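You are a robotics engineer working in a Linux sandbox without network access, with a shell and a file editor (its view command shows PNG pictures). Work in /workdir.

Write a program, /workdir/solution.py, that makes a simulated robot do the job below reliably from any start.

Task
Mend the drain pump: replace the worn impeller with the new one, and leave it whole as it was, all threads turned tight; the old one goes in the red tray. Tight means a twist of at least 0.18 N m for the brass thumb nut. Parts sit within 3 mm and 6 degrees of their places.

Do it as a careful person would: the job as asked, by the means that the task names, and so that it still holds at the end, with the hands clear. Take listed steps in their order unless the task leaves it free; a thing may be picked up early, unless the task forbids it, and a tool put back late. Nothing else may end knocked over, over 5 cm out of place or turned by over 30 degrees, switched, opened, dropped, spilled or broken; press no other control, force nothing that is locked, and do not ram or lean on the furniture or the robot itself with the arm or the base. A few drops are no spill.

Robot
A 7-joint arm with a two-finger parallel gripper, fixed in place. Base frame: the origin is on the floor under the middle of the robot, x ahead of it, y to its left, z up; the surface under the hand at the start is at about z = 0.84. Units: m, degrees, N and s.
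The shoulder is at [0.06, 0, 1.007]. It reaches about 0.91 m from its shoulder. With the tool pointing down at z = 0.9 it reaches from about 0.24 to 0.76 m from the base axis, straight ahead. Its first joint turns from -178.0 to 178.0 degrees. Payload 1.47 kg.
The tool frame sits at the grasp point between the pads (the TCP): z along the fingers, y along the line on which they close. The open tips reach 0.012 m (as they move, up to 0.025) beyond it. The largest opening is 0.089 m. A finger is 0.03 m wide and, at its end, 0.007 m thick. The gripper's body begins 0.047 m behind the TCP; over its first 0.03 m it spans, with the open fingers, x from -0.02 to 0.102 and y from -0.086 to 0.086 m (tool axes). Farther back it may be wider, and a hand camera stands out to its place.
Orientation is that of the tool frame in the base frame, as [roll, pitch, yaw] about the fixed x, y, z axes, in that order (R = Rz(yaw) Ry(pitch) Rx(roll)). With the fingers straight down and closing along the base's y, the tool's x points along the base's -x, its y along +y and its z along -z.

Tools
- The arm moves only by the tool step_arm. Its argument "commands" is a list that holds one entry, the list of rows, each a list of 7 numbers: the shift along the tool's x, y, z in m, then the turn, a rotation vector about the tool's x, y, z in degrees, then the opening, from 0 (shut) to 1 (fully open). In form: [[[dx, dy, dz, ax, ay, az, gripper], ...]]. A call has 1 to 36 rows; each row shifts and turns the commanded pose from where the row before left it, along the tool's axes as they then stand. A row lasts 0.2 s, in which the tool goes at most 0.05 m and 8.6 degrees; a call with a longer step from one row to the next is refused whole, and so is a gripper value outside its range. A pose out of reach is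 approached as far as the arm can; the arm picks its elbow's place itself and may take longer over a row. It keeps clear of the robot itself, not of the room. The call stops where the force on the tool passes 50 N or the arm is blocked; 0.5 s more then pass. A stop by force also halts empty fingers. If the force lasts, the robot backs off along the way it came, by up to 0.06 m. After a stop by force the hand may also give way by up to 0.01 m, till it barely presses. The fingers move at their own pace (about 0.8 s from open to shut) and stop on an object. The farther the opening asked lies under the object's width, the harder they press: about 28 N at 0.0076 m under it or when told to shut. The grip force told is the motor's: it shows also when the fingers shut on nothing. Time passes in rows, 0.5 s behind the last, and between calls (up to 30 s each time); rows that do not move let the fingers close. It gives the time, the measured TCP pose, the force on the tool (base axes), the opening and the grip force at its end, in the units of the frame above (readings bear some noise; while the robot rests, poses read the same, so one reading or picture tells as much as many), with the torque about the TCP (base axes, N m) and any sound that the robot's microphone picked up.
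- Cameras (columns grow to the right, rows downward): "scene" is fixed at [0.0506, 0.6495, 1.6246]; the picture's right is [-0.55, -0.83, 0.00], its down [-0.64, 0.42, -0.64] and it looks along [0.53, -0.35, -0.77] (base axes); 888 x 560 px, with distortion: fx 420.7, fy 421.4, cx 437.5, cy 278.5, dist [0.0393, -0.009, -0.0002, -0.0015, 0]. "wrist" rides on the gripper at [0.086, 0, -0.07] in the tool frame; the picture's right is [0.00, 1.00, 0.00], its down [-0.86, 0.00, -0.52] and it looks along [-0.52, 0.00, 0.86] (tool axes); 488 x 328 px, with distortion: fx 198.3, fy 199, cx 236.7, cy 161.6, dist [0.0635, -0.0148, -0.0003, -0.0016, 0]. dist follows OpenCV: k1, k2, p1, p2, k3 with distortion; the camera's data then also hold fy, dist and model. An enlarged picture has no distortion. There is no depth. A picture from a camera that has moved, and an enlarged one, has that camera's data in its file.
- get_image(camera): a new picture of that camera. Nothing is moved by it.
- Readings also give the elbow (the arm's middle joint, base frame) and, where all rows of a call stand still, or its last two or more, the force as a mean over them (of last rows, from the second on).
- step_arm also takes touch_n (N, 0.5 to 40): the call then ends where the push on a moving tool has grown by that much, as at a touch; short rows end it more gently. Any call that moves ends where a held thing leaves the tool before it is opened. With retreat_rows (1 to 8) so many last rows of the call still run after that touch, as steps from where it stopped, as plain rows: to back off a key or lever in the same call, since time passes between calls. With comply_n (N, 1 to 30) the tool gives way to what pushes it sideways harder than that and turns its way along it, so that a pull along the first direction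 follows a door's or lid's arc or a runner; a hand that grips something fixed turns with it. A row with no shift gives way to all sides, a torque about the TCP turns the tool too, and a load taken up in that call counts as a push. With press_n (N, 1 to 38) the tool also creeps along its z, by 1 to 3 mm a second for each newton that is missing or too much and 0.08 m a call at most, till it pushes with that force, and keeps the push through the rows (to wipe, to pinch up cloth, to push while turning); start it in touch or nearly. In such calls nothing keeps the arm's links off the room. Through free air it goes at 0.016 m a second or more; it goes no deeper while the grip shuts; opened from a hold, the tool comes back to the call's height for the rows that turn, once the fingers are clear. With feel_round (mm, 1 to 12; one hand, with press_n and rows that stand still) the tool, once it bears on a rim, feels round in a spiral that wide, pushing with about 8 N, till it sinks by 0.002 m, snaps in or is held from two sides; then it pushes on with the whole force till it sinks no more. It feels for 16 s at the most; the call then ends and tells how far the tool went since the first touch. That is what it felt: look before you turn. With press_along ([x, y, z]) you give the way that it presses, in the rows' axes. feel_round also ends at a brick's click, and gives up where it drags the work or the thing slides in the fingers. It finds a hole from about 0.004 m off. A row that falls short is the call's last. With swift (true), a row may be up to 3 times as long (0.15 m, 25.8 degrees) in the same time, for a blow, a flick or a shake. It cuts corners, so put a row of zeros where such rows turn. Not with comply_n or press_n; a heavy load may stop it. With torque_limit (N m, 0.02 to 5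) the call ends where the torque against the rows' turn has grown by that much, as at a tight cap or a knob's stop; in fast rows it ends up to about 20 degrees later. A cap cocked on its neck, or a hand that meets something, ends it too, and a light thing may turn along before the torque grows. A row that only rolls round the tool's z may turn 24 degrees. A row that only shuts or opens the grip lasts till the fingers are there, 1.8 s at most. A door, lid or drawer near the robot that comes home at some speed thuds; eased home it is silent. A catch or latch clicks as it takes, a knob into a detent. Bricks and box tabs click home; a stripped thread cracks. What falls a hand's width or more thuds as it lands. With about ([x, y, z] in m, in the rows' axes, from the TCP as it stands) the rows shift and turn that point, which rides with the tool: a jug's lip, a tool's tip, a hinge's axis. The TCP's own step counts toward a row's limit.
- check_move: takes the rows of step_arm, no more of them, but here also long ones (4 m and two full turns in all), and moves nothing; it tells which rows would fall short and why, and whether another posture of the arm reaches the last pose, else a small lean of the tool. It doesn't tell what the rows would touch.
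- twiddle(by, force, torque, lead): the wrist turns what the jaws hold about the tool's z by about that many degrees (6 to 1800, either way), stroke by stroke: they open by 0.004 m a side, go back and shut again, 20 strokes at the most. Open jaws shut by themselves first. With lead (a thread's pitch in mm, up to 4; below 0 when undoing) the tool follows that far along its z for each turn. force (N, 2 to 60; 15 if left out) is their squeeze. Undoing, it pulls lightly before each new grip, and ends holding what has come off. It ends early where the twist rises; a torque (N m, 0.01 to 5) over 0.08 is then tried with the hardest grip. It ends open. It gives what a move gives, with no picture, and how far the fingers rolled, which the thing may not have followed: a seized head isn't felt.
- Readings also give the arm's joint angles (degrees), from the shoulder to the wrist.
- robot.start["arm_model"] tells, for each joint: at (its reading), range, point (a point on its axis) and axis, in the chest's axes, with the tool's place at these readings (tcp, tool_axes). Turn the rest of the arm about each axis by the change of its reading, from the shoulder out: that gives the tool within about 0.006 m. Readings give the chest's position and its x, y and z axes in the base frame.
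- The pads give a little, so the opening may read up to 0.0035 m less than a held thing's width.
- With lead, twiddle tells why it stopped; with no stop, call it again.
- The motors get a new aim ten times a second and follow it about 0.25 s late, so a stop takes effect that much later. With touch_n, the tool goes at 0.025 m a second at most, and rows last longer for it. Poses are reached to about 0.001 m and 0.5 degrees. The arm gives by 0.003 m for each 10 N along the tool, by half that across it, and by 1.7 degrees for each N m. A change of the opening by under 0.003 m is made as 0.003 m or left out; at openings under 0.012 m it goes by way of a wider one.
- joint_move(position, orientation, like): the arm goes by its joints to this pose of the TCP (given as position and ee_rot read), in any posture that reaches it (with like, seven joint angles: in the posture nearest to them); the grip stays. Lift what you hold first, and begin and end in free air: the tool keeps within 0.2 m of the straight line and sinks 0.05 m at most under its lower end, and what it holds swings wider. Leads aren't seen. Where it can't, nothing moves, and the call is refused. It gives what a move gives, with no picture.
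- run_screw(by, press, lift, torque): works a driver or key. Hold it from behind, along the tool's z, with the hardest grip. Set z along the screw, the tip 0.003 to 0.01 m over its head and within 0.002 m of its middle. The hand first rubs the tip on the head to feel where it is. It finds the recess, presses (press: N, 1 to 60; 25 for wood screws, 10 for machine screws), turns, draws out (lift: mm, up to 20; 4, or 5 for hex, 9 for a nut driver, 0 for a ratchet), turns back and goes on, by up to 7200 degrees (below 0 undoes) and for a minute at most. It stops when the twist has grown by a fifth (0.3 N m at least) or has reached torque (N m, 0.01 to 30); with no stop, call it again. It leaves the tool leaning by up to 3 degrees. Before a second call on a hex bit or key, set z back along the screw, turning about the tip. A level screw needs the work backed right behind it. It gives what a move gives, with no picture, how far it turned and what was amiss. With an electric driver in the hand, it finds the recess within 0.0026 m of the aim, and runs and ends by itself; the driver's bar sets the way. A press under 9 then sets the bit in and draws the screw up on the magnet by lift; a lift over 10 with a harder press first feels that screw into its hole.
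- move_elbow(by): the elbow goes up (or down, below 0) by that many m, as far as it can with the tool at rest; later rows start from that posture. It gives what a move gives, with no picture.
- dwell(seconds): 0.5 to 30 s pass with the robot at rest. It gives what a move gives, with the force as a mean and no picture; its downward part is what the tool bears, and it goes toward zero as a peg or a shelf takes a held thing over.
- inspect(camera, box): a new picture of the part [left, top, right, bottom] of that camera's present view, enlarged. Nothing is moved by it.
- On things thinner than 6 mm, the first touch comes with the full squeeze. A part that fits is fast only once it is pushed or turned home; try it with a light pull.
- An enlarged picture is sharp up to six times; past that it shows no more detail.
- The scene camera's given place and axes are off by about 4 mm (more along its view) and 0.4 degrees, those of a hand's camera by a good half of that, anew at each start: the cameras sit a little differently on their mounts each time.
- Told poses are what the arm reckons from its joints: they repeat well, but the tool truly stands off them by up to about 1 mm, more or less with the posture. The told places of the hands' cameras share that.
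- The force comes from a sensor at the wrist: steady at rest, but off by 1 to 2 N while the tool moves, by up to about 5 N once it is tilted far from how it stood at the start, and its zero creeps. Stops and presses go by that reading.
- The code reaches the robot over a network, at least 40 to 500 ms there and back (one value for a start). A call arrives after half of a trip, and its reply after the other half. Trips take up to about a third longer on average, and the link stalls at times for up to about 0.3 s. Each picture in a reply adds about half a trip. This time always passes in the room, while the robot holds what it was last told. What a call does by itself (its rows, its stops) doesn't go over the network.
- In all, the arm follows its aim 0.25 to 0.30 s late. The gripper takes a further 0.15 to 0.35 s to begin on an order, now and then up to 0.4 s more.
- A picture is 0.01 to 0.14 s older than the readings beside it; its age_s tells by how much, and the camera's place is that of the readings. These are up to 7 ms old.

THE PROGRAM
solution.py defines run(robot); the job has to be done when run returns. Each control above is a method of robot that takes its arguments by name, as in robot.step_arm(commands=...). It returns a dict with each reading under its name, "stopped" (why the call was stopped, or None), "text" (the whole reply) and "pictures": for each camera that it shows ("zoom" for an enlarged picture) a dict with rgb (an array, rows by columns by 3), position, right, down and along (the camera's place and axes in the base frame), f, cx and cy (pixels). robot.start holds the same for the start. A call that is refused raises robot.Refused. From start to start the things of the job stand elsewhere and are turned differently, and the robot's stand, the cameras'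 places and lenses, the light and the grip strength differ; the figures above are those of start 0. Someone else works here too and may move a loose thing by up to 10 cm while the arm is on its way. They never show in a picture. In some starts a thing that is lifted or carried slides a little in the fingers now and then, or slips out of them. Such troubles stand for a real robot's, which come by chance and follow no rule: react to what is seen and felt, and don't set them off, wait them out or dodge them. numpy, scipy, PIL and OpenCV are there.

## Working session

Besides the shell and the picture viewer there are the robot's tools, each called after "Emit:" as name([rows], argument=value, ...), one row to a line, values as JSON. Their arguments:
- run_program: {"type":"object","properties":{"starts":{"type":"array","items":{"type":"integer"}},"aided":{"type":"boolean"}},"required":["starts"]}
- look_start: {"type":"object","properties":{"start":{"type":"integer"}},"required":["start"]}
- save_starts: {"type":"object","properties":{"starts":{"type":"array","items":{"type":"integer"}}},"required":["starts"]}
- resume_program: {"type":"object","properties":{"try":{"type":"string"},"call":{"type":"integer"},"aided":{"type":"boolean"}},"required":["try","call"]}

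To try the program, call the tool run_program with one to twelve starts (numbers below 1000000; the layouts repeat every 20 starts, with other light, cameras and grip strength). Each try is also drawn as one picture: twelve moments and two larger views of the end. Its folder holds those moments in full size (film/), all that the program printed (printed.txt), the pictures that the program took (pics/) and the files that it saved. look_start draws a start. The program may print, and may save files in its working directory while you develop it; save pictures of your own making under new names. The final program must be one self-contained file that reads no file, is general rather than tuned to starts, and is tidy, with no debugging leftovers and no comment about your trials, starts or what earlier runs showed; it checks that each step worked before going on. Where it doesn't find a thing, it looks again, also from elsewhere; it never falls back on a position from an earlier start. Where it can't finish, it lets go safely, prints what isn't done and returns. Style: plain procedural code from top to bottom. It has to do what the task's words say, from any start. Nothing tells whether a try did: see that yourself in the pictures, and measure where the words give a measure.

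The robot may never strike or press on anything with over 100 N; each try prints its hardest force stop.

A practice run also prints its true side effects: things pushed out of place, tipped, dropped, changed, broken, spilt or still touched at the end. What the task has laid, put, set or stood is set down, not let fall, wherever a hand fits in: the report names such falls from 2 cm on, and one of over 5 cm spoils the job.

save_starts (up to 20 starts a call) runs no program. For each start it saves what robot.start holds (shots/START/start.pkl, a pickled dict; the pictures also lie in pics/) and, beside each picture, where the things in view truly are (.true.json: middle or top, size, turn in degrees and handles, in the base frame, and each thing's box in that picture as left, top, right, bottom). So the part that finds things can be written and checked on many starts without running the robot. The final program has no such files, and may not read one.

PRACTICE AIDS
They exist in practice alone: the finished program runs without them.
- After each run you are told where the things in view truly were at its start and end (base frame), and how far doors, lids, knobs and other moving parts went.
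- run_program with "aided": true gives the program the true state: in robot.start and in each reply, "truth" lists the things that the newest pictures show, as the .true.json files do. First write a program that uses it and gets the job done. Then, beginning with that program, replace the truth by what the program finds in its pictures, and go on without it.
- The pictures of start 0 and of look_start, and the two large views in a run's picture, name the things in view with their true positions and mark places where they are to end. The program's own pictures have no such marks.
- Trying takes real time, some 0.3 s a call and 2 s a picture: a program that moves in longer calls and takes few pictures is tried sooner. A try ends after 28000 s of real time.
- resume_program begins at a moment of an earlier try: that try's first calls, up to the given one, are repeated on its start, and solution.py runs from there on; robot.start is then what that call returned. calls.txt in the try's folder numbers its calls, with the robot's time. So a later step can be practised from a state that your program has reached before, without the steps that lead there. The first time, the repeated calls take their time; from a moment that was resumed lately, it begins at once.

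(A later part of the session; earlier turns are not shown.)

```bash
cd /workdir/runs; echo == start6; grep -B7 -A6 "slipped out" 015_start6/log.txt | cut -c1-270; echo == start5;  grep -B7 -A4 "slipped out" 015_start5/log.txt | cut -c1-270
```

```text
== start6
 407  613.1    . step 1  p [304.9, 475.0, 869.6] q7 160.0 F [-0.6, 0.0, -0.1] Tz -0.01 w 0.07  
 408  613.9    . step 1  p [304.0, 473.8, 869.7] q7 159.7 F [-0.6, 0.2, -0.5] Tz 0.0 w 0.07  
 409  614.8    . step 1  p [304.0, 474.6, 869.9] q7 160.1 F [-0.5, 0.1, -0.4] Tz 0.0 w 0.07  
 410  616.9    . step 1  p [304.0, 474.7, 870.0] q7 160.1 F [-0.4, 0.3, -0.3] Tz 0.0 w 0.056  ['mean force: [-0.57, 0.01, -0.18]']
 411  616.9   fit chamber L (304.2 474.2 839.9 | 0.5 l0.1) q0.95 p1.00 TRUE [0.304, 0.471] [0.84, 0.867] y1.0 t0 
 412  620.0    . step 8 {'touch_n': 10} p [304.1, 474.3, 899.0] q7 158.9 F [-0.5, 0.3, -0.6] Tz -0.01 w 0.056  
 413  621.7    . step 6  p [303.4, 474.0, 1004.7] q7 156.6 F [-0.8, 0.4, -0.2] Tz -0.01 w 0.01 STOP ['stopped in row 5: the held thing left the tool; the commanded pose is now the measured one']
 413  621.7 TROUBLE the chamber slipped out of the fingers
 414  622.7    . step 2  p [303.2, 473.7, 1030.7] q7 156.4 F [-0.7, -0.1, -0.2] Tz -0.01 w 0.0  
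 415  623.5    . step 1  p [303.3, 473.8, 1030.3] q7 157.0 F [-0.8, -0.1, 0.1] Tz -0.01 w 0.0  
 416  623.5   fit chamber U (286.8 501.2 839.4 | -4.6 l0.0) q1.00 p1.00 TRUE [0.287, 0.498] [0.84, 0.867] y-5.0 t0 
 416  623.5   fit chamber L (286.8 501.0 839.9 | -4.6 l0.0) q1.00 p1.00 TRUE [0.287, 0.498] [0.84, 0.867] y-5.0 t0 
 417  625.9    . step 1  p [303.5, 473.8, 1030.1] q7 157.0 F [-0.4, 0.1, -0.4] Tz -0.01 w 0.0695  ['mean force: [-0.48, 0.0, -0.33]']
 418  626.9    . step 1  p [286.1, 501.1, 1029.8] q7 165.2 F [-0.6, 0.2, -0.4] Tz 0.0 w 0.0695  
--
 567  789.9    . step 1  p [390.2, 342.4, 874.7] q7 139.4 F [-0.5, -0.5, -0.2] Tz -0.01 w 0.036  
 568  790.7    . step 1  p [390.4, 342.3, 874.7] q7 139.4 F [-0.5, -0.4, -0.4] Tz -0.01 w 0.036  
 569  791.5    . step 1  p [390.4, 342.3, 874.8] q7 139.4 F [-0.5, -0.3, -0.2] Tz 0.0 w 0.036  
 570  792.3    . step 1  p [390.2, 341.1, 873.8] q7 139.2 F [-0.4, -0.3, -0.3] Tz 0.0 w 0.036  
 571  793.7    . step 1  p [390.3, 341.2, 873.9] q7 139.2 F [-0.5, -0.4, -0.3] Tz -0.01 w 0.0267  ['mean force: [-0.41, -0.43, -0.41]']
 572  793.7   fit nut L (390.8 342.1 841.3 | 24.6 l0.2) q0.97 p1.00 TRUE [0.391, 0.343] [0.84, 0.86] y127.0 t0 
 573  795.5    . step 8 {'touch_n': 10} p [390.8, 341.4, 897.7] q7 138.3 F [-0.4, -0.5, -0.6] Tz -0.01 w 0.0 STOP ['stopped in row 7: the held thing left the tool; the commanded pose is now the measured one']
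 573  795.5 TROUBLE the left nut slipped out of the fingers
 574  797.3    . step 6  p [391.0, 341.6, 1029.3] q7 136.0 F [-0.4, -0.2, -0.7] Tz -0.01 w 0.0  
 575  798.0    . step 1  p [391.2, 341.8, 1029.4] q7 136.2 F [-0.4, -0.4, -0.3] Tz 0.0 w 0.0  
 576  798.0   fit nut U (390.6 340.6 845.0 | 24.6 l0.0) q0.91 p1.00 TRUE [0.391, 0.342] [0.84, 0.86] y129.0 t0 
 577  799.6    . step 1  p [391.1, 341.8, 1029.6] q7 136.2 F [-0.4, -0.4, -0.4] Tz -0.01 w 0.0367  ['mean force: [-0.36, -0.4, -0.4]']
 578  800.4    . step 1  p [391.1, 340.4, 1029.7] q7 136.1 F [-0.4, -0.5, -0.3] Tz 0.0 w 0.0367  
 579  804.6    . step 3 {'touch_n': 5} p [390.6, 341.0, 937.8] q7 137.3 F [-0.4, -0.7, -0.5] Tz 0.0 w 0.0367  
--
 659  925.8    . step 1  p [390.0, 176.9, 873.4] q7 100.4 F [-0.5, -0.4, -0.9] Tz 0.0 w 0.0372  
 660  926.6    . step 1  p [389.8, 178.1, 873.5] q7 100.6 F [-0.6, -0.5, -0.7] Tz -0.01 w 0.0372  
 661  927.4    . step 1  p [389.8, 178.0, 874.2] q7 100.7 F [-0.5, -0.6, -0.7] Tz -0.01 w 0.0372  
 662  928.2    . step 1  p [389.9, 178.0, 874.3] q7 100.7 F [-0.7, -0.6, -0.7] Tz -0.01 w 0.0372  
 663  929.4    . step 1  p [389.4, 177.6, 874.3] q7 100.7 F [-0.8, -0.7, -0.5] Tz 0.0 w 0.0267  ['mean force: [-0.63, -0.52, -0.58]']
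 664  929.4   fit nut L (389.4 177.8 841.1 | 40.1 l0.2) q0.99 p1.00 TRUE [0.389, 0.178] [0.84, 0.86] y138.0 t0 
 665  931.6    . step 8 {'touch_n': 10} p [389.5, 177.6, 904.2] q7 100.0 F [-0.6, -0.5, -0.8] Tz 0.0 w 0.0 STOP ['stopped in row 8: the held thing left the tool; the commanded pose is now the measured one']
 665  931.6 TROUBLE the right nut slipped out of the fingers
 666  933.4    . step 6  p [389.7, 177.6, 1030.4] q7 98.9 F [-0.6, -0.2, -0.6] Tz -0.01 w 0.0  
 667  934.4    . step 2  p [389.9, 178.0, 1030.4] q7 113.2 F [-0.6, -0.4, -0.8] Tz 0.01 w 0.0  
 668  934.4   fit nut U (388.5 175.9 843.8 | 40.2 l0.0) q0.96 p1.00 TRUE [0.389, 0.178] [0.84, 0.86] y151.0 t0 
 668  934.4   fit nut L (388.2 177.3 839.9 | 40.1 l0.0) q0.88 p1.00 TRUE [0.389, 0.178] [0.84, 0.86] y151.0 t0 
 669  935.9    . step 1  p [389.8, 178.0, 1030.3] q7 113.1 F [-0.6, -0.5, -0.9] Tz 0.0 w 0.0367  ['mean force: [-0.64, -0.45, -0.76]']
 670  936.9    . step 2  p [388.5, 176.9, 1030.2] q7 98.9 F [-0.5, -0.6, -0.7] Tz 0.0 w 0.0367  
== start5
 509  718.8    . step 1  p [237.4, -264.7, 875.7] q7 82.3 F [-1.1, -0.6, 0.3] Tz -0.02 w 0.0361  
 510  719.6    . step 1  p [237.4, -264.8, 875.8] q7 82.3 F [-1.2, -0.5, 0.4] Tz -0.03 w 0.0361  
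 511  720.4    . step 1  p [237.4, -264.8, 875.7] q7 81.8 F [-1.1, -0.7, 0.4] Tz -0.02 w 0.0361  
 512  721.8    . step 1  p [237.4, -264.8, 875.8] q7 82.0 F [-1.1, -0.9, 0.5] Tz -0.02 w 0.0221  ['mean force: [-1.17, -0.73, 0.54]']
 513  721.8   fit cover L (237.4 -264.8 840.6 | -45.3 l0.0) q0.98 p0.99 TRUE [0.237, -0.265] [0.84, 0.866] y-45.0 t0 
 514  724.2    . step 8 {'touch_n': 10} p [237.9, -265.4, 905.5] q7 82.2 F [-0.9, -0.6, 0.3] Tz -0.03 w 0.0221  
 515  725.3    . step 6  p [237.0, -264.9, 965.8] q7 82.3 F [-1.1, -0.5, 0.4] Tz -0.03 w 0.0 STOP ['stopped in row 3: the held thing left the tool; the commanded pose is now the measured one']
 515  725.3 TROUBLE the cover slipped out of the fingers
 516  726.5    . step 3  p [236.8, -264.8, 1030.7] q7 82.2 F [-1.1, -1.0, 0.6] Tz -0.02 w 0.0  
 517  727.3    . step 1  p [236.7, -264.9, 1030.3] q7 82.2 F [-1.1, -0.8, 0.5] Tz -0.02 w 0.0  
 518  727.3   fit cover U (235.9 -264.9 839.5 | -43.5 l0.0) q1.00 p1.00 TRUE [0.236, -0.265] [0.84, 0.866] y-43.0 t0 
 518  727.3   fit cover L (235.8 -265.0 840.3 | -43.5 l0.0) q1.00 p1.00 TRUE [0.236, -0.265] [0.84, 0.866] y-43.0 t0 
--
 581  788.3    . step 1  p [496.6, -322.3, 1012.7] q7 99.3 F [-1.0, -0.7, 0.5] Tz -0.02 w 0.0221  
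 581  788.3 TROUBLE the cover missed the studs
 581  788.3 STEP 13 park ['cover'] cpu 21
 582  789.1    . step 1  p [496.2, -322.1, 1029.7] q7 99.2 F [-0.9, -0.8, 0.3] Tz -0.02 w 0.0221  
 583  791.1    . step 6  p [273.2, -298.2, 1030.9] q7 84.0 F [-1.0, -0.9, 0.7] Tz -0.02 w 0.0221  
 585  792.4    . step 2  p [237.6, -262.9, 1030.8] q7 84.0 F [-0.6, -0.9, 0.3] Tz -0.01 w 0.0221  
 586  795.4    . step 4 {'touch_n': 4} p [237.6, -262.3, 968.9] q7 84.1 F [-1.0, -0.8, 0.8] Tz -0.03 w 0.0 STOP ['heard: thud', 'stopped in row 2: the held thing left the tool; the commanded pose is now the measured one']
 586  795.4 TROUBLE the cover slipped out of the fingers
 587  796.6    . step 3  p [236.9, -262.0, 1031.0] q7 84.0 F [-0.8, -0.8, 0.7] Tz -0.02 w 0.0  
 588  797.6    . step 2  p [273.0, -297.6, 1030.6] q7 84.0 F [-0.5, -0.6, 0.9] Tz -0.03 w 0.0  
 590  799.0    . step 2  p [237.3, -262.0, 1029.9] q7 84.1 F [-0.7, -0.9, 0.9] Tz -0.02 w 0.0  
 591  799.0   fit cover U (237.6 -263.0 839.7 | -45.6 l0.0) q1.00 p1.00 TRUE [0.238, -0.263] [0.84, 0.866] y-45.0 t0 
```

```bash
cd /workdir/runs; for s in 5 7 10 11; do echo == start$s; grep -m1 -B17 "missed the studs" 015_start$s/log.txt | cut -c1-200 | sed 's/stopped in row/row/'; done
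```

```text
== start5
 434  632.5   fit motor U (493.3 -325.5 841.0 | -45.3 l0.4) q0.91 p1.00 TRUE [0.494, -0.325] [0.84, 0.969] y-45.0 t0 
 434  632.5   fit motor L (493.2 -325.4 840.4 | -45.3 l0.5) q0.95 p1.00 TRUE [0.494, -0.325] [0.84, 0.969] y-45.0 t0 
 435  634.5    . step 1 {'touch_n': 4} p [493.7, -323.8, 1008.5] q7 100.1 F [-1.1, -0.6, -0.5] Tz -0.01 w 0.056  
 436  634.5   fit motor U (494.6 -324.5 841.0 | -45.3 l0.5) q0.76 p1.00 TRUE [0.494, -0.325] [0.84, 0.969] y-45.0 t0 
 436  634.5   fit motor L (494.5 -324.4 840.4 | -45.3 l0.5) q0.80 p1.00 TRUE [0.494, -0.325] [0.84, 0.969] y-45.0 t0 
 437  634.5   fit chamber F (494.0 -324.7 978.1 | -45.2 l0.0) q0.91 p1.00 TRUE [0.492, -0.327] [0.977, 1.005] y-45.0 t0 
 437  634.5   fit chamber F (494.0 -324.8 978.1 | -45.2 l0.0) q0.90 p1.00 TRUE [0.492, -0.327] [0.977, 1.005] y-45.0 t0 
 437  634.5  grasp chamber True (0.2 -0.8 30.4 | 90.2 l0.6) slide [ 0.8 -0.4  0.3] [-0. -0. -0.]
 438  635.9    . step 2  p [495.2, -322.0, 1002.7] q7 100.4 F [-1.0, -0.2, -0.1] Tz -0.01 w 0.056  
 439  636.7    . step 1  p [494.8, -322.9, 1002.5] q7 100.3 F [-0.8, -0.5, -0.5] Tz -0.01 w 0.056  
 440  637.5    . step 1  p [494.0, -322.2, 1002.5] q7 101.2 F [-0.8, -0.6, -0.6] Tz -0.02 w 0.056  
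 441  638.3    . step 1  p [494.0, -322.3, 1002.3] q7 100.3 F [-0.7, -0.7, -0.4] Tz -0.02 w 0.056  
 442  639.1    . step 1  p [494.0, -322.4, 1002.1] q7 100.3 F [-0.8, -0.4, -0.6] Tz -0.02 w 0.056  
 443  640.0    . step 1  p [495.8, -322.6, 1002.0] q7 100.4 F [-1.1, -0.4, -0.3] Tz -0.02 w 0.056  
 444  640.8    . step 1  p [494.0, -322.3, 1001.8] q7 100.8 F [-1.0, -0.6, -0.4] Tz -0.03 w 0.056  
 445  642.8    . step 8 {'touch_n': 3} p [494.2, -323.4, 998.4] q7 100.7 F [-0.6, -1.4, 0.2] Tz 0.02 w 0.056 STOP ["row 7: the force on the tool changed by as much as was asked; the command
 446  643.6    . step 1  p [493.8, -322.1, 1006.3] q7 100.7 F [-1.0, -0.5, -0.7] Tz -0.03 w 0.056  
 446  643.6 TROUBLE the chamber missed the studs
== start7
 409  636.9   fit motor U (578.4 218.9 841.4 | -0.1 l0.7) q0.94 p1.00 TRUE [0.578, 0.219] [0.84, 0.969] y0.0 t0 
 409  636.9   fit motor L (578.3 218.9 840.5 | -0.1 l0.7) q0.94 p1.00 TRUE [0.578, 0.219] [0.84, 0.969] y0.0 t0 
 410  638.9    . step 1 {'touch_n': 4} p [576.4, 220.5, 1007.7] q7 108.5 F [-0.2, 0.1, -0.5] Tz 0.0 w 0.0561  
 411  638.9   fit motor U (578.0 218.8 841.1 | -0.1 l0.7) q0.94 p0.99 TRUE [0.578, 0.219] [0.84, 0.969] y0.0 t0 
 411  638.9   fit motor L (577.9 218.8 840.5 | -0.1 l0.7) q0.94 p0.99 TRUE [0.578, 0.219] [0.84, 0.969] y0.0 t0 
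 412  638.9   fit chamber F (576.3 219.2 978.3 | -0.1 l0.3) q0.89 p1.00 TRUE [0.577, 0.216] [0.977, 1.005] y0.0 t0 
 412  638.9   fit chamber F (576.3 219.2 978.3 | -0.1 l0.3) q0.89 p1.00 TRUE [0.577, 0.216] [0.977, 1.005] y0.0 t0 
 412  638.9  grasp chamber True (1.1 0.1 29.4 | 90.0 l0.3) slide [ 0.1 -0.6  0.7] [-0.  -0.1 -0. ]
 413  640.5    . step 2  p [576.6, 221.5, 1001.4] q7 108.6 F [-0.3, 0.2, -0.6] Tz 0.0 w 0.0561  
 414  641.4    . step 1  p [576.8, 221.1, 1001.1] q7 108.2 F [-0.3, 0.1, -0.8] Tz 0.0 w 0.0561  
 415  642.2    . step 1  p [575.7, 220.6, 1001.1] q7 108.2 F [-0.3, 0.2, -0.7] Tz 0.0 w 0.0561  
 416  643.1    . step 1  p [577.4, 220.5, 1002.0] q7 108.5 F [-0.3, 0.2, -0.8] Tz 0.0 w 0.0561  
 417  644.0    . step 1  p [576.5, 220.0, 1000.8] q7 108.5 F [-0.2, -0.1, -1.1] Tz 0.0 w 0.0561  
 418  644.9    . step 1  p [576.6, 221.2, 1001.0] q7 108.6 F [-0.2, 0.2, -0.8] Tz 0.0 w 0.0561  
 419  645.8    . step 1  p [576.9, 221.3, 1001.1] q7 107.7 F [-0.2, 0.2, -0.6] Tz 0.01 w 0.0561  
 420  648.1    . step 8 {'touch_n': 3} p [577.6, 220.8, 996.6] q7 107.9 F [1.4, 0.4, -1.2] Tz -0.07 w 0.0561 STOP ["row 8: the force on the tool changed by as much as was asked; the command
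 421  649.0    . step 1  p [576.1, 220.9, 1005.3] q7 107.9 F [-0.1, 0.0, -0.9] Tz 0.0 w 0.0561  
 421  649.0 TROUBLE the chamber missed the studs
== start10
 468  769.5    . step 6  p [406.7, 326.4, 1030.2] q7 132.9 F [1.2, 0.7, -0.7] Tz 0.01 w 0.056  ['stops so far: 1, the hardest at 50 N']
 469  771.9    . step 8  p [631.8, 122.4, 1030.2] q7 104.5 F [1.4, 0.9, -0.4] Tz 0.02 w 0.056  ['stops so far: 1, the hardest at 50 N']
 470  771.9   fit motor U (630.1 121.3 840.0 | 0.2 l0.1) q0.96 p1.00 TRUE [0.63, 0.12] [0.84, 0.969] y0.0 t0 
 470  771.9   fit motor L (630.1 121.4 839.6 | 0.2 l0.1) q0.95 p0.99 TRUE [0.63, 0.12] [0.84, 0.969] y0.0 t0 
 471  774.3    . step 1 {'touch_n': 4} p [629.2, 119.9, 1006.9] q7 103.9 F [1.6, 0.6, -0.4] Tz 0.01 w 0.056  ['stops so far: 1, the hardest at 50 N']
 472  774.3   fit motor U (630.2 121.5 840.2 | 0.1 l0.1) q0.96 p1.00 TRUE [0.63, 0.12] [0.84, 0.969] y0.0 t0 
 472  774.3   fit motor L (630.1 121.5 839.7 | 0.1 l0.1) q0.95 p1.00 TRUE [0.63, 0.12] [0.84, 0.969] y0.0 t0 
 473  774.3   fit chamber F (629.3 121.2 976.2 | 0.2 l0.5) q0.91 p1.00 TRUE [0.629, 0.117] [0.976, 1.003] y0.0 t0 
 473  774.3   fit chamber F (629.3 121.2 976.2 | 0.2 l0.5) q0.91 p1.00 TRUE [0.629, 0.117] [0.976, 1.003] y0.0 t0 
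 473  774.3  grasp chamber True (-1.4 -0.2 30.7 | 90.4 l0.6) slide [-0.3  0.8 -0.2] [0.2 0.1 0. ]
 474  776.4    . step 2  p [630.5, 120.4, 1001.1] q7 104.2 F [1.0, 0.3, -0.5] Tz 0.0 w 0.056  ['stops so far: 1, the hardest at 50 N']
 475  777.4    . step 1  p [629.1, 120.3, 1002.3] q7 104.2 F [1.2, 0.2, -0.4] Tz 0.01 w 0.056  ['stops so far: 1, the hardest at 50 N']
 476  778.4    . step 1  p [630.2, 120.5, 1001.8] q7 104.3 F [1.7, 0.5, -0.7] Tz 0.01 w 0.056  ['stops so far: 1, the hardest at 50 N']
 477  779.4    . step 1  p [629.8, 120.8, 1001.0] q7 104.2 F [1.0, 0.6, -0.4] Tz 0.02 w 0.056  ['stops so far: 1, the hardest at 50 N']
 478  780.4    . step 1  p [630.1, 120.9, 1001.9] q7 104.2 F [1.3, 0.6, -0.6] Tz 0.01 w 0.056  ['stops so far: 1, the hardest at 50 N']
 479  782.6    . step 8 {'touch_n': 3} p [630.5, 121.2, 996.5] q7 104.3 F [1.2, 0.8, -0.2] Tz 0.0 w 0.056 STOP ['stops so far: 1, the hardest at 50 N', "row 8: the force on the tool changed
 480  783.6    . step 1  p [629.9, 121.0, 1005.7] q7 104.2 F [1.2, 0.6, -0.7] Tz 0.0 w 0.056  ['stops so far: 1, the hardest at 50 N']
 480  783.6 TROUBLE the chamber missed the studs
== start11
 465  762.2   fit motor U (528.1 169.1 840.4 | -0.1 l0.1) q0.94 p0.98 TRUE [0.528, 0.169] [0.84, 0.969] y0.0 t0 
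 465  762.2   fit motor L (528.1 169.1 839.7 | -0.1 l0.1) q0.94 p0.97 TRUE [0.528, 0.169] [0.84, 0.969] y0.0 t0 
 466  764.8    . step 1 {'touch_n': 4} p [527.8, 168.9, 998.8] q7 113.4 F [-0.3, -0.4, 0.4] Tz 0.0 w 0.058  
 467  764.8   fit motor U (528.2 170.8 840.4 | -0.1 l0.1) q0.87 p1.00 TRUE [0.528, 0.169] [0.84, 0.969] y0.0 t0 
 467  764.8   fit motor L (528.2 170.8 839.8 | -0.1 l0.1) q0.87 p0.99 TRUE [0.528, 0.169] [0.84, 0.969] y0.0 t0 
 468  764.8   fit plate F (527.8 168.9 976.8 | -0.3 l0.8) q0.97 p1.00 TRUE [0.528, 0.169] [0.976, 0.983] y-1.0 t0 
 468  764.8   fit plate F (527.8 168.9 976.8 | -0.3 l0.8) q0.97 p1.00 TRUE [0.528, 0.169] [0.976, 0.983] y-1.0 t0 
 468  764.8  grasp wear plate True (-0.0 -0.1 22.0 | 90.2 l0.6) slide [ 0.1 -0.4  0.5] [-0.2  0.4  0.1]
 469  766.9    . step 2  p [527.7, 170.6, 993.2] q7 113.4 F [-0.4, -0.3, 0.4] Tz 0.0 w 0.058  
 470  767.9    . step 1  p [527.9, 171.3, 992.5] q7 113.1 F [-0.5, -0.3, 0.2] Tz 0.0 w 0.058  
 471  768.8    . step 1  p [528.1, 171.0, 993.0] q7 113.1 F [-0.4, -0.2, 0.4] Tz 0.01 w 0.058  
 472  769.8    . step 1  p [528.1, 171.0, 992.9] q7 113.6 F [-0.3, -0.5, 0.3] Tz 0.0 w 0.058  
 473  770.8    . step 1  p [527.8, 169.8, 993.7] q7 113.3 F [-0.2, -0.4, 0.3] Tz 0.0 w 0.058  
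 474  771.8    . step 1  p [527.1, 171.2, 992.5] q7 112.6 F [-0.3, -0.3, 0.1] Tz -0.01 w 0.058  
 475  772.8    . step 1  p [527.9, 171.2, 993.4] q7 113.1 F [-0.3, -0.1, 0.2] Tz 0.0 w 0.058  
 476  774.8    . step 8 {'touch_n': 3} p [527.8, 170.5, 990.2] q7 113.1 F [-0.8, -0.8, 0.8] Tz -0.01 w 0.058 STOP ["row 7: the force on the tool changed by as much as was asked; the command
 477  775.8    . step 1  p [527.8, 171.0, 998.3] q7 112.8 F [-0.6, -0.2, 0.4] Tz 0.0 w 0.058  
 477  775.8 TROUBLE the wear plate missed the studs
```

```bash
cd /workdir/runs; awk '$1>=526 && $1<=581' 015_start5/log.txt | grep -v "step 1  p" | cut -c1-170 | sed 's/stopped in row/row/';  echo; grep -m1 -B17 "missed the studs" 015_start2/log.txt | grep -v "step 1  p"| cut -c1-170
```

```text
 526  738.4   fit cover U (236.5 -264.5 840.5 | -43.5 l0.1) q1.00 p1.00 TRUE [0.236, -0.265] [0.84, 0.866] y-43.0 t0 
 526  738.4   fit cover L (236.6 -264.5 840.4 | -43.5 l0.0) q1.00 p1.00 TRUE [0.236, -0.265] [0.84, 0.866] y-43.0 t0 
 526  738.4   fit cover U (236.3 -264.7 840.5 | -43.5 l0.1) q0.93 p1.00 TRUE [0.236, -0.265] [0.84, 0.866] y-43.0 t0 
 535  745.9   fit cover L (236.4 -264.4 840.4 | -43.6 l0.0) q0.98 p0.99 TRUE [0.236, -0.264] [0.84, 0.866] y-43.0 t0 
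 536  748.2    . step 8 {'touch_n': 10} p [236.5, -264.4, 904.8] q7 80.8 F [-1.1, -0.4, 0.2] Tz -0.03 w 0.0221  
 537  750.0    . step 6  p [236.7, -264.5, 1030.4] q7 80.9 F [-0.9, -0.7, 0.2] Tz -0.02 w 0.0221  
 538  752.2    . step 7  p [494.9, -324.6, 1029.4] q7 98.7 F [-1.1, -0.7, 0.0] Tz -0.02 w 0.0221  
 539  752.2   fit motor U (494.8 -324.7 841.4 | -45.4 l0.2) q0.92 p1.00 TRUE [0.494, -0.325] [0.84, 0.969] y-45.0 t0 
 539  752.2   fit motor L (494.8 -324.7 840.5 | -45.4 l0.2) q0.94 p1.00 TRUE [0.494, -0.325] [0.84, 0.969] y-45.0 t0 
 540  753.9    . step 1 {'touch_n': 4} p [494.5, -324.8, 1012.0] q7 98.7 F [-1.1, -0.7, 0.3] Tz -0.02 w 0.0221  
 541  753.9   fit motor U (495.8 -323.4 841.5 | -45.4 l0.3) q0.72 p1.00 TRUE [0.494, -0.325] [0.84, 0.969] y-45.0 t0 
 541  753.9   fit motor L (495.7 -323.4 840.5 | -45.4 l0.3) q0.74 p1.00 TRUE [0.494, -0.325] [0.84, 0.969] y-45.0 t0 
 542  753.9   fit cover F (494.7 -324.7 977.2 | -45.2 l0.1) q0.98 p0.99 TRUE [0.494, -0.325] [0.976, 1.002] y-45.0 t0 
 542  753.9   fit cover F (494.7 -324.7 977.2 | -45.2 l0.1) q0.98 p0.99 TRUE [0.494, -0.325] [0.976, 1.002] y-45.0 t0 
 542  753.9  grasp cover True (-0.2 -0.1 34.8 | 90.0 l0.2) slide [-0.   0.   0.2] [0.1 0.1 0. ]
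 543  755.4    . step 2  p [496.0, -322.9, 1006.4] q7 98.9 F [-1.2, -0.8, 0.4] Tz -0.02 w 0.0221  
 550  762.1    . step 8 {'touch_n': 3} p [494.9, -323.6, 1003.4] q7 99.3 F [-1.2, -1.5, 1.0] Tz -0.04 w 0.0221 STOP ["row 6: the force on the tool changed by a
 551  762.9 TROUBLE the cover missed the studs
 554  764.6   fit motor U (493.9 -325.5 841.3 | -45.4 l0.3) q0.97 p1.00 TRUE [0.494, -0.325] [0.84, 0.969] y-45.0 t0 
 554  764.6   fit motor L (493.9 -325.6 840.5 | -45.4 l0.3) q0.97 p1.00 TRUE [0.494, -0.325] [0.84, 0.969] y-45.0 t0 
 555  766.4    . step 1 {'touch_n': 4} p [493.2, -325.4, 1012.2] q7 98.6 F [-0.9, -0.6, 0.4] Tz -0.01 w 0.0221  
 556  766.4   fit motor U (496.1 -323.7 841.3 | -45.3 l0.3) q0.87 p1.00 TRUE [0.494, -0.325] [0.84, 0.969] y-45.0 t0 
 556  766.4   fit motor L (496.3 -323.9 840.3 | -45.1 l0.2) q0.85 p0.98 TRUE [0.494, -0.325] [0.84, 0.969] y-45.0 t0 
 557  766.4   fit cover F (493.7 -325.0 977.1 | -45.6 l0.3) q0.97 p0.99 TRUE [0.493, -0.325] [0.976, 1.003] y-45.0 t0 
 557  766.4   fit cover F (493.7 -325.0 977.1 | -45.6 l0.3) q0.97 p0.99 TRUE [0.493, -0.325] [0.976, 1.003] y-45.0 t0 
 557  766.4  grasp cover True (-0.4 -0.1 35.1 | 90.1 l0.1) slide [-0.   0.3 -0. ] [0.1 0.2 0. ]
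 558  767.9    . step 2  p [495.7, -324.0, 1006.7] q7 98.9 F [-1.0, -0.7, 0.3] Tz -0.01 w 0.0221  
 565  774.9    . step 8 {'touch_n': 3} p [495.2, -324.6, 1003.3] q7 98.5 F [-1.6, -0.7, 0.5] Tz -0.04 w 0.0221 STOP ["row 7: the force on the tool changed by a
 566  775.7 TROUBLE the cover missed the studs
 569  777.3   fit motor U (493.7 -325.4 841.3 | -45.4 l0.3) q0.99 p1.00 TRUE [0.494, -0.325] [0.84, 0.969] y-45.0 t0 
 569  777.3   fit motor L (493.7 -325.4 840.5 | -45.4 l0.3) q0.98 p1.00 TRUE [0.494, -0.325] [0.84, 0.969] y-45.0 t0 
 570  779.1    . step 1 {'touch_n': 4} p [494.2, -325.2, 1013.2] q7 98.9 F [-1.0, -0.8, 0.4] Tz -0.02 w 0.0221  
 571  779.1   fit motor U (495.7 -323.4 841.4 | -45.4 l0.4) q0.87 p1.00 TRUE [0.494, -0.325] [0.84, 0.969] y-45.0 t0 
 571  779.1   fit motor L (495.6 -323.4 840.5 | -45.4 l0.4) q0.87 p1.00 TRUE [0.494, -0.325] [0.84, 0.969] y-45.0 t0 
 572  779.1   fit cover F (494.5 -325.4 978.1 | -45.6 l0.4) q0.96 p0.98 TRUE [0.494, -0.325] [0.977, 1.003] y-45.0 t0 
 572  779.1   fit cover F (494.5 -325.4 978.1 | -45.6 l0.4) q0.96 p0.98 TRUE [0.494, -0.325] [0.977, 1.003] y-45.0 t0 
 572  779.1  grasp cover True (-0.1 -0.1 35.1 | 90.0 l0.1) slide [-0. -0. -0.] [0.1 0.2 0.1]
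 573  780.5    . step 2  p [496.4, -321.9, 1007.2] q7 99.3 F [-1.1, -0.8, 0.4] Tz -0.01 w 0.0221  
 580  787.5    . step 8 {'touch_n': 3} p [496.6, -322.2, 1005.1] q7 99.3 F [-1.1, -0.8, 1.2] Tz -0.01 w 0.0221 STOP ["row 6: the force on the tool changed by a
 581  788.3 TROUBLE the cover missed the studs
 581  788.3 STEP 13 park ['cover'] cpu 21

 536  888.6   fit motor U (577.7 119.0 840.6 | 0.1 l0.0) q0.95 p1.00 TRUE [0.578, 0.119] [0.84, 0.969] y0.0 t0 
 536  888.6   fit motor L (577.7 119.1 839.9 | 0.1 l0.0) q0.95 p1.00 TRUE [0.578, 0.119] [0.84, 0.969] y0.0 t0 
 537  890.8    . step 1 {'touch_n': 4} p [577.8, 119.4, 1012.0] q7 108.4 F [0.7, 0.0, 0.1] Tz 0.03 w 0.022  
 538  890.8   fit motor U (577.8 119.1 840.4 | 0.1 l0.0) q0.94 p1.00 TRUE [0.578, 0.119] [0.84, 0.969] y0.0 t0 
 538  890.8   fit motor L (577.8 119.1 839.9 | 0.1 l0.0) q0.95 p1.00 TRUE [0.578, 0.119] [0.84, 0.969] y0.0 t0 
 539  890.8   fit cover F (577.8 119.5 977.0 | 0.2 l0.2) q0.98 p1.00 TRUE [0.578, 0.119] [0.976, 1.003] y0.0 t0 
 539  890.8   fit cover F (577.8 119.5 977.0 | 0.2 l0.2) q0.98 p1.00 TRUE [0.578, 0.119] [0.976, 1.003] y0.0 t0 
 539  890.8  grasp cover True (-0.1 -0.1 35.0 | 90.2 l0.4) slide [0.3 0.3 0.1] [ 0.3 -0.  -0.1]
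 540  893.1    . step 2  p [577.8, 119.5, 1006.0] q7 108.5 F [0.6, 0.1, -0.1] Tz 0.03 w 0.022  
 547  901.5    . step 8 {'touch_n': 3} p [578.6, 118.9, 1002.8] q7 108.0 F [0.5, 0.2, -0.1] Tz 0.02 w 0.022 STOP ["stopped in row 7: the force on the tool changed by as m
 548  902.5 TROUBLE the cover missed the studs
```

```bash
cd /workdir/runs; for s in 1 10; do grep -m1 -B12 -A8 "stops so far" 015_start$s/log.txt | cut -c1-330; echo; done; for s in 6 11 12; do echo == $s;  awk '/STEP 15 /,0' 015_start$s/log.txt | grep -B1 "torque_limit\|twid" | grep -v "^--" | cut -c1-135 | head -14; done
```

```text
 349  548.1    . step 5 {'touch_n': 3} p [529.0, 170.5, 971.9] q7 66.2 F [0.1, -0.7, 0.1] Tz 0.01 w 0.0276  
 350  553.1    . step 22 {'touch_n': 24} p [530.2, 170.8, 952.1] q7 66.7 F [-5.8, -2.7, 21.1] Tz -0.03 w 0.0276  
 351  554.8    . step 1  p [530.1, 170.8, 952.0] q7 66.7 F [0.2, -0.2, 0.5] Tz 0.02 w 0.0455  ['mean force: [0.27, -0.28, 0.66]']
 352  556.9    . step 1 {'touch_n': 6} p [529.4, 170.9, 974.3] q7 66.3 F [0.7, -0.5, 0.4] Tz 0.02 w 0.0455  
 353  558.4    . step 1  p [529.5, 171.0, 974.3] q7 66.7 F [0.2, -0.5, 0.4] Tz 0.01 w 0.0124  ['mean force: [0.35, -0.6, 0.34]']
 354  559.9    . step 4  p [530.0, 170.7, 987.2] q7 66.2 F [0.3, -0.1, 0.2] Tz 0.01 w 0.0124  
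 355  560.8    . step 1  p [530.1, 169.2, 986.7] q7 66.1 F [0.5, -0.2, 0.1] Tz 0.01 w 0.0124  
 356  561.6    . step 1  p [529.7, 170.8, 987.8] q7 66.5 F [0.2, -0.3, 0.4] Tz 0.02 w 0.0124  
 357  562.5    . step 1  p [530.4, 170.0, 987.9] q7 66.0 F [0.2, -0.6, 0.6] Tz 0.01 w 0.0124  
 358  563.4    . step 1  p [530.3, 170.2, 987.9] q7 66.1 F [0.3, -0.5, 0.6] Tz 0.01 w 0.0124  
 359  564.3    . step 1  p [530.8, 170.4, 987.0] q7 66.2 F [0.6, -0.3, 0.0] Tz 0.02 w 0.0124  
 360  565.2    . step 1  p [529.5, 170.8, 987.1] q7 66.3 F [0.6, -0.2, 0.1] Tz 0.02 w 0.0124  
 361  571.6    . step 31 {'touch_n': 30} p [529.7, 171.1, 962.6] q7 66.7 F [-0.4, -0.7, 0.7] Tz 0.02 w 0.012 STOP ['stops so far: 1, the hardest at 50 N', 'stopped in row 29: the force on the tool passed its limit at 50 N (the readings are from after the stop); the commanded pose is now the measured one']
 362  572.5    . step 1  p [529.5, 170.1, 986.7] q7 66.2 F [0.3, -0.5, 0.1] Tz 0.02 w 0.0131  ['stops so far: 1, the hardest at 50 N']
 363  574.0    . step 1  p [529.7, 170.3, 986.9] q7 66.2 F [0.1, -0.4, 0.0] Tz 0.03 w 0.046  ['mean force: [0.18, -0.42, 0.04]', 'stops so far: 1, the hardest at 50 N']
 364  576.0    . step 1 {'touch_n': 6} p [529.7, 171.1, 1022.2] q7 65.9 F [0.4, -0.4, 0.1] Tz 0.01 w 0.046  ['stops so far: 1, the hardest at 50 N']
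 365  576.0   fit new U (530.7 170.1 923.4 | 0.2 l0.2) q0.93 p1.00 TRUE [0.53, 0.171] [0.921, 0.937] y0.0 t0 
 365  576.0   fit new L (530.2 170.6 921.8 | 0.2 l0.3) q0.92 p1.00 TRUE [0.53, 0.171] [0.921, 0.937] y0.0 t0 
 365  576.0 STEP 9 push_on ['cap'] cpu 13
 366  577.2    . step 1  p [530.1, 170.4, 1029.5] q7 65.9 F [-0.2, -0.2, 0.1] Tz 0.01 w 0.046  ['stops so far: 1, the hardest at 50 N']
 367  579.1    . step 6  p [389.9, 188.8, 1028.6] q7 112.0 F [0.4, -1.6, 0.3] Tz 0.02 w 0.046  ['stops so far: 1, the hardest at 50 N']

 431  711.4    . step 5 {'touch_n': 3} p [629.5, 121.3, 968.7] q7 105.2 F [1.2, 0.3, -0.3] Tz 0.01 w 0.016  
 432  714.4    . step 11 {'touch_n': 24} p [630.0, 122.1, 964.7] q7 105.3 F [-5.7, 1.0, 16.7] Tz 0.0 w 0.016  
 433  716.1    . step 1  p [630.3, 121.8, 964.5] q7 105.2 F [1.0, 0.3, -0.2] Tz 0.01 w 0.03  ['mean force: [0.49, 0.44, 0.39]']
 434  719.2    . step 1 {'touch_n': 6} p [629.2, 121.5, 987.7] q7 105.0 F [1.1, 0.5, -0.5] Tz 0.01 w 0.03  
 435  720.8    . step 1  p [629.2, 121.5, 986.9] q7 105.5 F [1.3, 0.2, -0.6] Tz 0.0 w 0.0  ['mean force: [1.26, 0.34, -0.5]']
 436  722.3    . step 3  p [631.0, 121.1, 999.5] q7 105.6 F [1.2, 0.3, -0.1] Tz 0.0 w 0.0  
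 437  723.3    . step 1  p [630.9, 120.9, 999.1] q7 105.6 F [1.2, 0.3, -0.3] Tz 0.0 w 0.0  
 438  724.3    . step 1  p [629.3, 121.9, 1000.0] q7 106.0 F [1.4, 0.6, -0.5] Tz 0.01 w 0.0  
 439  725.3    . step 1  p [629.9, 121.9, 998.8] q7 105.4 F [1.0, 0.6, -0.6] Tz 0.01 w 0.0  
 440  726.3    . step 1  p [631.0, 121.9, 1000.3] q7 105.4 F [1.5, 0.4, -0.3] Tz 0.02 w 0.0  
 441  727.2    . step 1  p [629.9, 121.0, 1000.3] q7 105.6 F [1.2, 0.4, -0.3] Tz 0.01 w 0.0  
 442  728.2    . step 1  p [629.6, 121.9, 998.8] q7 105.5 F [1.5, 0.4, -0.1] Tz 0.0 w 0.0  
 443  734.4    . step 31 {'touch_n': 30} p [630.8, 121.8, 973.6] q7 105.5 F [0.2, 0.3, 1.2] Tz 0.01 w 0.0 STOP ['stops so far: 1, the hardest at 50 N', 'stopped in row 28: the force on the tool passed its limit at 50 N (the readings are from after the stop); the commanded pose is now the measured one']
 444  735.6    . step 1  p [631.2, 121.9, 999.7] q7 105.3 F [1.3, 0.4, -0.4] Tz 0.01 w 0.0  ['heard: snap', 'stops so far: 1, the hardest at 50 N']
 445  737.1    . step 1  p [631.2, 121.9, 999.5] q7 105.3 F [1.2, 0.4, -0.5] Tz 0.01 w 0.03  ['mean force: [1.28, 0.39, -0.4]', 'stops so far: 1, the hardest at 50 N']
 446  739.3    . step 1 {'touch_n': 6} p [630.6, 121.9, 1034.2] q7 105.2 F [1.0, 0.6, -0.7] Tz 0.01 w 0.03  ['stops so far: 1, the hardest at 50 N']
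 447  739.3   fit cap U (630.5 122.0 936.5 | 0.1 l0.1) q0.93 p0.90 TRUE [0.63, 0.12] [0.937, 0.95] y-44.0 t0 
 447  739.3   fit cap L (630.5 121.5 937.6 | 0.1 l0.1) q0.95 p0.89 TRUE [0.63, 0.12] [0.937, 0.95] y-44.0 t0 
 447  739.3 STEP 10 slide_on ['chamber'] cpu 15
 448  742.1    . step 8  p [406.1, 326.4, 1028.7] q7 133.1 F [1.2, 0.1, -0.4] Tz 0.02 w 0.03  ['stops so far: 1, the hardest at 50 N']
 449  742.1   fit chamber U (406.8 327.0 838.3 | 0.1 l0.1) q0.93 p1.00 TRUE [0.407, 0.323] [0.84, 0.867] y0.0 t0 

== 6
 752 1062.8    . step 1  p [530.0, 316.1, 995.9] q7 61.4 F [0.3, -0.1, -0.5] Tz 0.04 w 0.0267  ['mean force: [-0.74, -0.55, -0.31]']
 753 1066.9    . step 17 {'torque_limit': 0.26} p [529.8, 315.8, 995.8] q7 78.1 F [-0.2, 0.3, -0.5] Tz -0.03 w 0.0267 STOP ['stopped in
 757 1071.4    . step 1  p [529.3, 316.9, 996.5] q7 1.9 F [-1.3, 0.4, -0.6] Tz 0.12 w 0.0267  ['mean force: [-0.79, -0.06, -0.68]']
 758 1085.1    . twid 0 {'by': 90, 'force': 60, 'torque': 0.26, 'lead': 1.0} p [529.6, 317.0, 996.5] q7 17.4 F [-0.5, -0.1, -0.6] Tz -0
 762 1089.5    . step 1  p [530.0, 316.2, 996.4] q7 58.4 F [0.4, 1.2, -0.3] Tz -0.01 w 0.0267  ['mean force: [0.16, 0.67, -0.61]']
 763 1092.4    . step 17 {'torque_limit': 0.26} p [530.2, 315.8, 996.5] q7 76.1 F [-0.9, -0.5, -0.1] Tz -0.12 w 0.026 STOP ['stopped in
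 767 1097.3    . step 1  p [528.7, 316.5, 996.0] q7 2.3 F [-1.2, 0.7, -0.4] Tz -0.07 w 0.0267  ['mean force: [-0.89, 0.11, -0.52]']
 768 1111.3    . twid 0 {'by': 90, 'force': 60, 'torque': 0.26, 'lead': 1.0} p [528.8, 316.8, 995.9] q7 20.4 F [-0.4, -0.3, -0.8] Tz -0
 772 1115.8    . step 1  p [528.9, 316.6, 996.6] q7 58.3 F [1.0, 1.2, -0.7] Tz 0.08 w 0.0267  ['mean force: [-0.27, 0.05, -0.47]']
 773 1119.0    . step 17 {'torque_limit': 0.26} p [529.6, 315.8, 996.5] q7 81.0 F [-0.7, -0.3, -0.7] Tz -0.15 w 0.026 STOP ['stopped in
 777 1123.8    . step 1  p [529.5, 316.9, 996.7] q7 2.3 F [-0.2, -0.3, -0.6] Tz 0.02 w 0.0267  ['mean force: [-0.43, -0.26, -0.66]']
 778 1137.7    . twid 0 {'by': 90, 'force': 60, 'torque': 0.26, 'lead': 1.0} p [528.7, 316.6, 996.7] q7 22.7 F [-0.5, -0.4, -0.6] Tz 0.
 782 1142.1    . step 1  p [529.7, 316.2, 996.7] q7 58.4 F [0.4, 0.4, -0.6] Tz 0.09 w 0.0267  ['mean force: [-0.59, -0.43, -0.54]']
 783 1145.5    . step 17 {'torque_limit': 0.26} p [529.5, 316.2, 996.4] q7 82.1 F [-0.4, -0.5, -0.6] Tz -0.13 w 0.026 STOP ['stopped in
== 11
 694 1125.4    . step 1  p [530.0, 217.8, 995.7] q7 60.2 F [-2.6, -2.4, 1.4] Tz -0.06 w 0.0265  ['mean force: [-1.37, -1.42, 0.92]']
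 695 1126.5    . step 17 {'torque_limit': 0.26} p [529.8, 218.0, 995.7] q7 61.8 F [-2.1, -1.5, 0.9] Tz -0.1 w 0.0265 STOP ['stopped in 
 699 1131.7    . step 1  p [531.0, 218.5, 995.9] q7 0.1 F [-0.8, -0.6, 0.8] Tz 0.19 w 0.026  ['mean force: [-0.78, -1.05, 0.73]']
 700 1144.6    . twid 0 {'by': 90, 'force': 60, 'torque': 0.26, 'lead': 1.0} p [531.2, 218.4, 995.8] q7 3.3 F [-1.0, -1.1, 0.8] Tz -0.0
 704 1149.9    . step 1  p [530.5, 217.7, 995.8] q7 59.6 F [-1.8, -1.9, 1.5] Tz -0.04 w 0.0265  ['mean force: [-0.94, -1.27, 0.93]']
 705 1151.3    . step 17 {'torque_limit': 0.26} p [530.4, 217.7, 995.8] q7 64.6 F [-0.6, -1.1, 0.8] Tz -0.23 w 0.026 STOP ['stopped in 
 709 1156.6    . step 1  p [530.2, 218.2, 996.1] q7 0.7 F [-1.8, 0.7, 1.0] Tz 0.02 w 0.0265  ['mean force: [-1.08, -0.36, 0.9]']
 710 1169.9    . twid 0 {'by': 90, 'force': 60, 'torque': 0.26, 'lead': 1.0} p [530.2, 218.1, 996.1] q7 5.8 F [-1.0, -0.9, 0.8] Tz 0.0 
 714 1175.2    . step 1  p [530.3, 217.7, 996.1] q7 59.7 F [-1.1, -1.1, 0.8] Tz 0.03 w 0.0267  ['mean force: [-1.33, -1.45, 0.89]']
 715 1177.1    . step 17 {'torque_limit': 0.26} p [530.5, 217.6, 996.0] q7 66.6 F [-2.1, -1.3, 1.2] Tz -0.19 w 0.026 STOP ['stopped in 
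 719 1182.5    . step 1  p [530.2, 218.2, 996.2] q7 0.6 F [-1.7, 0.1, 1.0] Tz 0.01 w 0.0265  ['mean force: [-1.32, -0.49, 0.9]']
 720 1195.7    . twid 0 {'by': 90, 'force': 60, 'torque': 0.26, 'lead': 1.0} p [530.6, 218.2, 996.1] q7 13.1 F [-1.0, -1.1, 0.5] Tz -0.
 724 1201.1    . step 1  p [530.5, 217.7, 996.1] q7 59.6 F [-1.8, -2.2, 0.9] Tz -0.02 w 0.0267  ['mean force: [-1.34, -1.7, 1.02]']
 725 1203.2    . step 17 {'torque_limit': 0.26} p [530.6, 217.5, 996.1] q7 68.0 F [-0.4, -0.8, 0.5] Tz -0.26 w 0.026 STOP ['stopped in 
== 12
 663 1133.8    . step 1  p [628.3, 166.7, 997.1] q7 61.2 F [-2.4, -0.7, 2.0] Tz 0.0 w 0.0267  ['mean force: [-0.34, -0.35, 0.69]']
 664 1140.8    . step 17 {'torque_limit': 0.26} p [628.0, 167.4, 996.7] q7 93.9 F [0.7, 0.0, 0.5] Tz -0.12 w 0.026 STOP ['stopped in ro
 668 1146.3    . step 1  p [628.2, 167.8, 996.6] q7 6.3 F [0.5, 0.4, 0.9] Tz -0.02 w 0.0265  ['mean force: [0.61, 0.24, 0.67]']
 669 1159.9    . twid 0 {'by': 90, 'force': 60, 'torque': 0.26, 'lead': 1.0} p [628.4, 167.6, 996.6] q7 13.6 F [0.6, 0.0, 0.5] Tz 0.01 
 673 1165.3    . step 1  p [628.0, 167.3, 996.6] q7 57.0 F [2.0, -0.1, 0.4] Tz 0.06 w 0.0267  ['mean force: [0.32, -0.21, 0.41]']
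 674 1168.1    . step 17 {'torque_limit': 0.26} p [628.0, 166.9, 996.6] q7 69.7 F [2.2, -0.1, 0.2] Tz -0.06 w 0.026 STOP ['stopped in r
 678 1173.5    . step 1  p [628.1, 167.7, 996.5] q7 4.4 F [1.7, 2.1, 0.2] Tz 0.07 w 0.0267  ['mean force: [1.0, 0.86, 0.41]']
 679 1186.9    . twid 0 {'by': 90, 'force': 60, 'torque': 0.26, 'lead': 1.0} p [628.5, 167.6, 996.4] q7 14.5 F [0.4, 0.3, 0.3] Tz 0.0 w
 683 1192.4    . step 1  p [628.1, 167.2, 996.3] q7 56.8 F [-3.1, -1.0, 2.0] Tz -0.07 w 0.0267  ['mean force: [-0.73, -0.69, 0.69]']
 684 1195.3    . step 17 {'torque_limit': 0.26} p [627.8, 167.4, 996.3] q7 73.1 F [0.4, -0.1, 0.5] Tz -0.15 w 0.026 STOP ['stopped in r
 688 1200.9    . step 1  p [628.8, 167.4, 996.0] q7 4.9 F [-0.2, 0.1, 0.6] Tz -0.08 w 0.0267  ['mean force: [0.3, 0.13, 0.43]']
 689 1215.1    . twid 0 {'by': 90, 'force': 60, 'torque': 0.26, 'lead': 1.0} p [628.9, 167.1, 995.9] q7 17.6 F [0.1, -0.4, 0.4] Tz 0.01
 693 1220.3    . step 1  p [628.3, 166.8, 996.1] q7 56.6 F [-0.9, -1.0, 0.3] Tz 0.04 w 0.0267  ['mean force: [-0.98, -0.49, 0.6]']
 694 1221.5    . step 17 {'torque_limit': 0.26} p [628.1, 167.2, 996.1] q7 58.5 F [0.5, -0.5, 0.3] Tz -0.18 w 0.0267 STOP ['stopped in 
```

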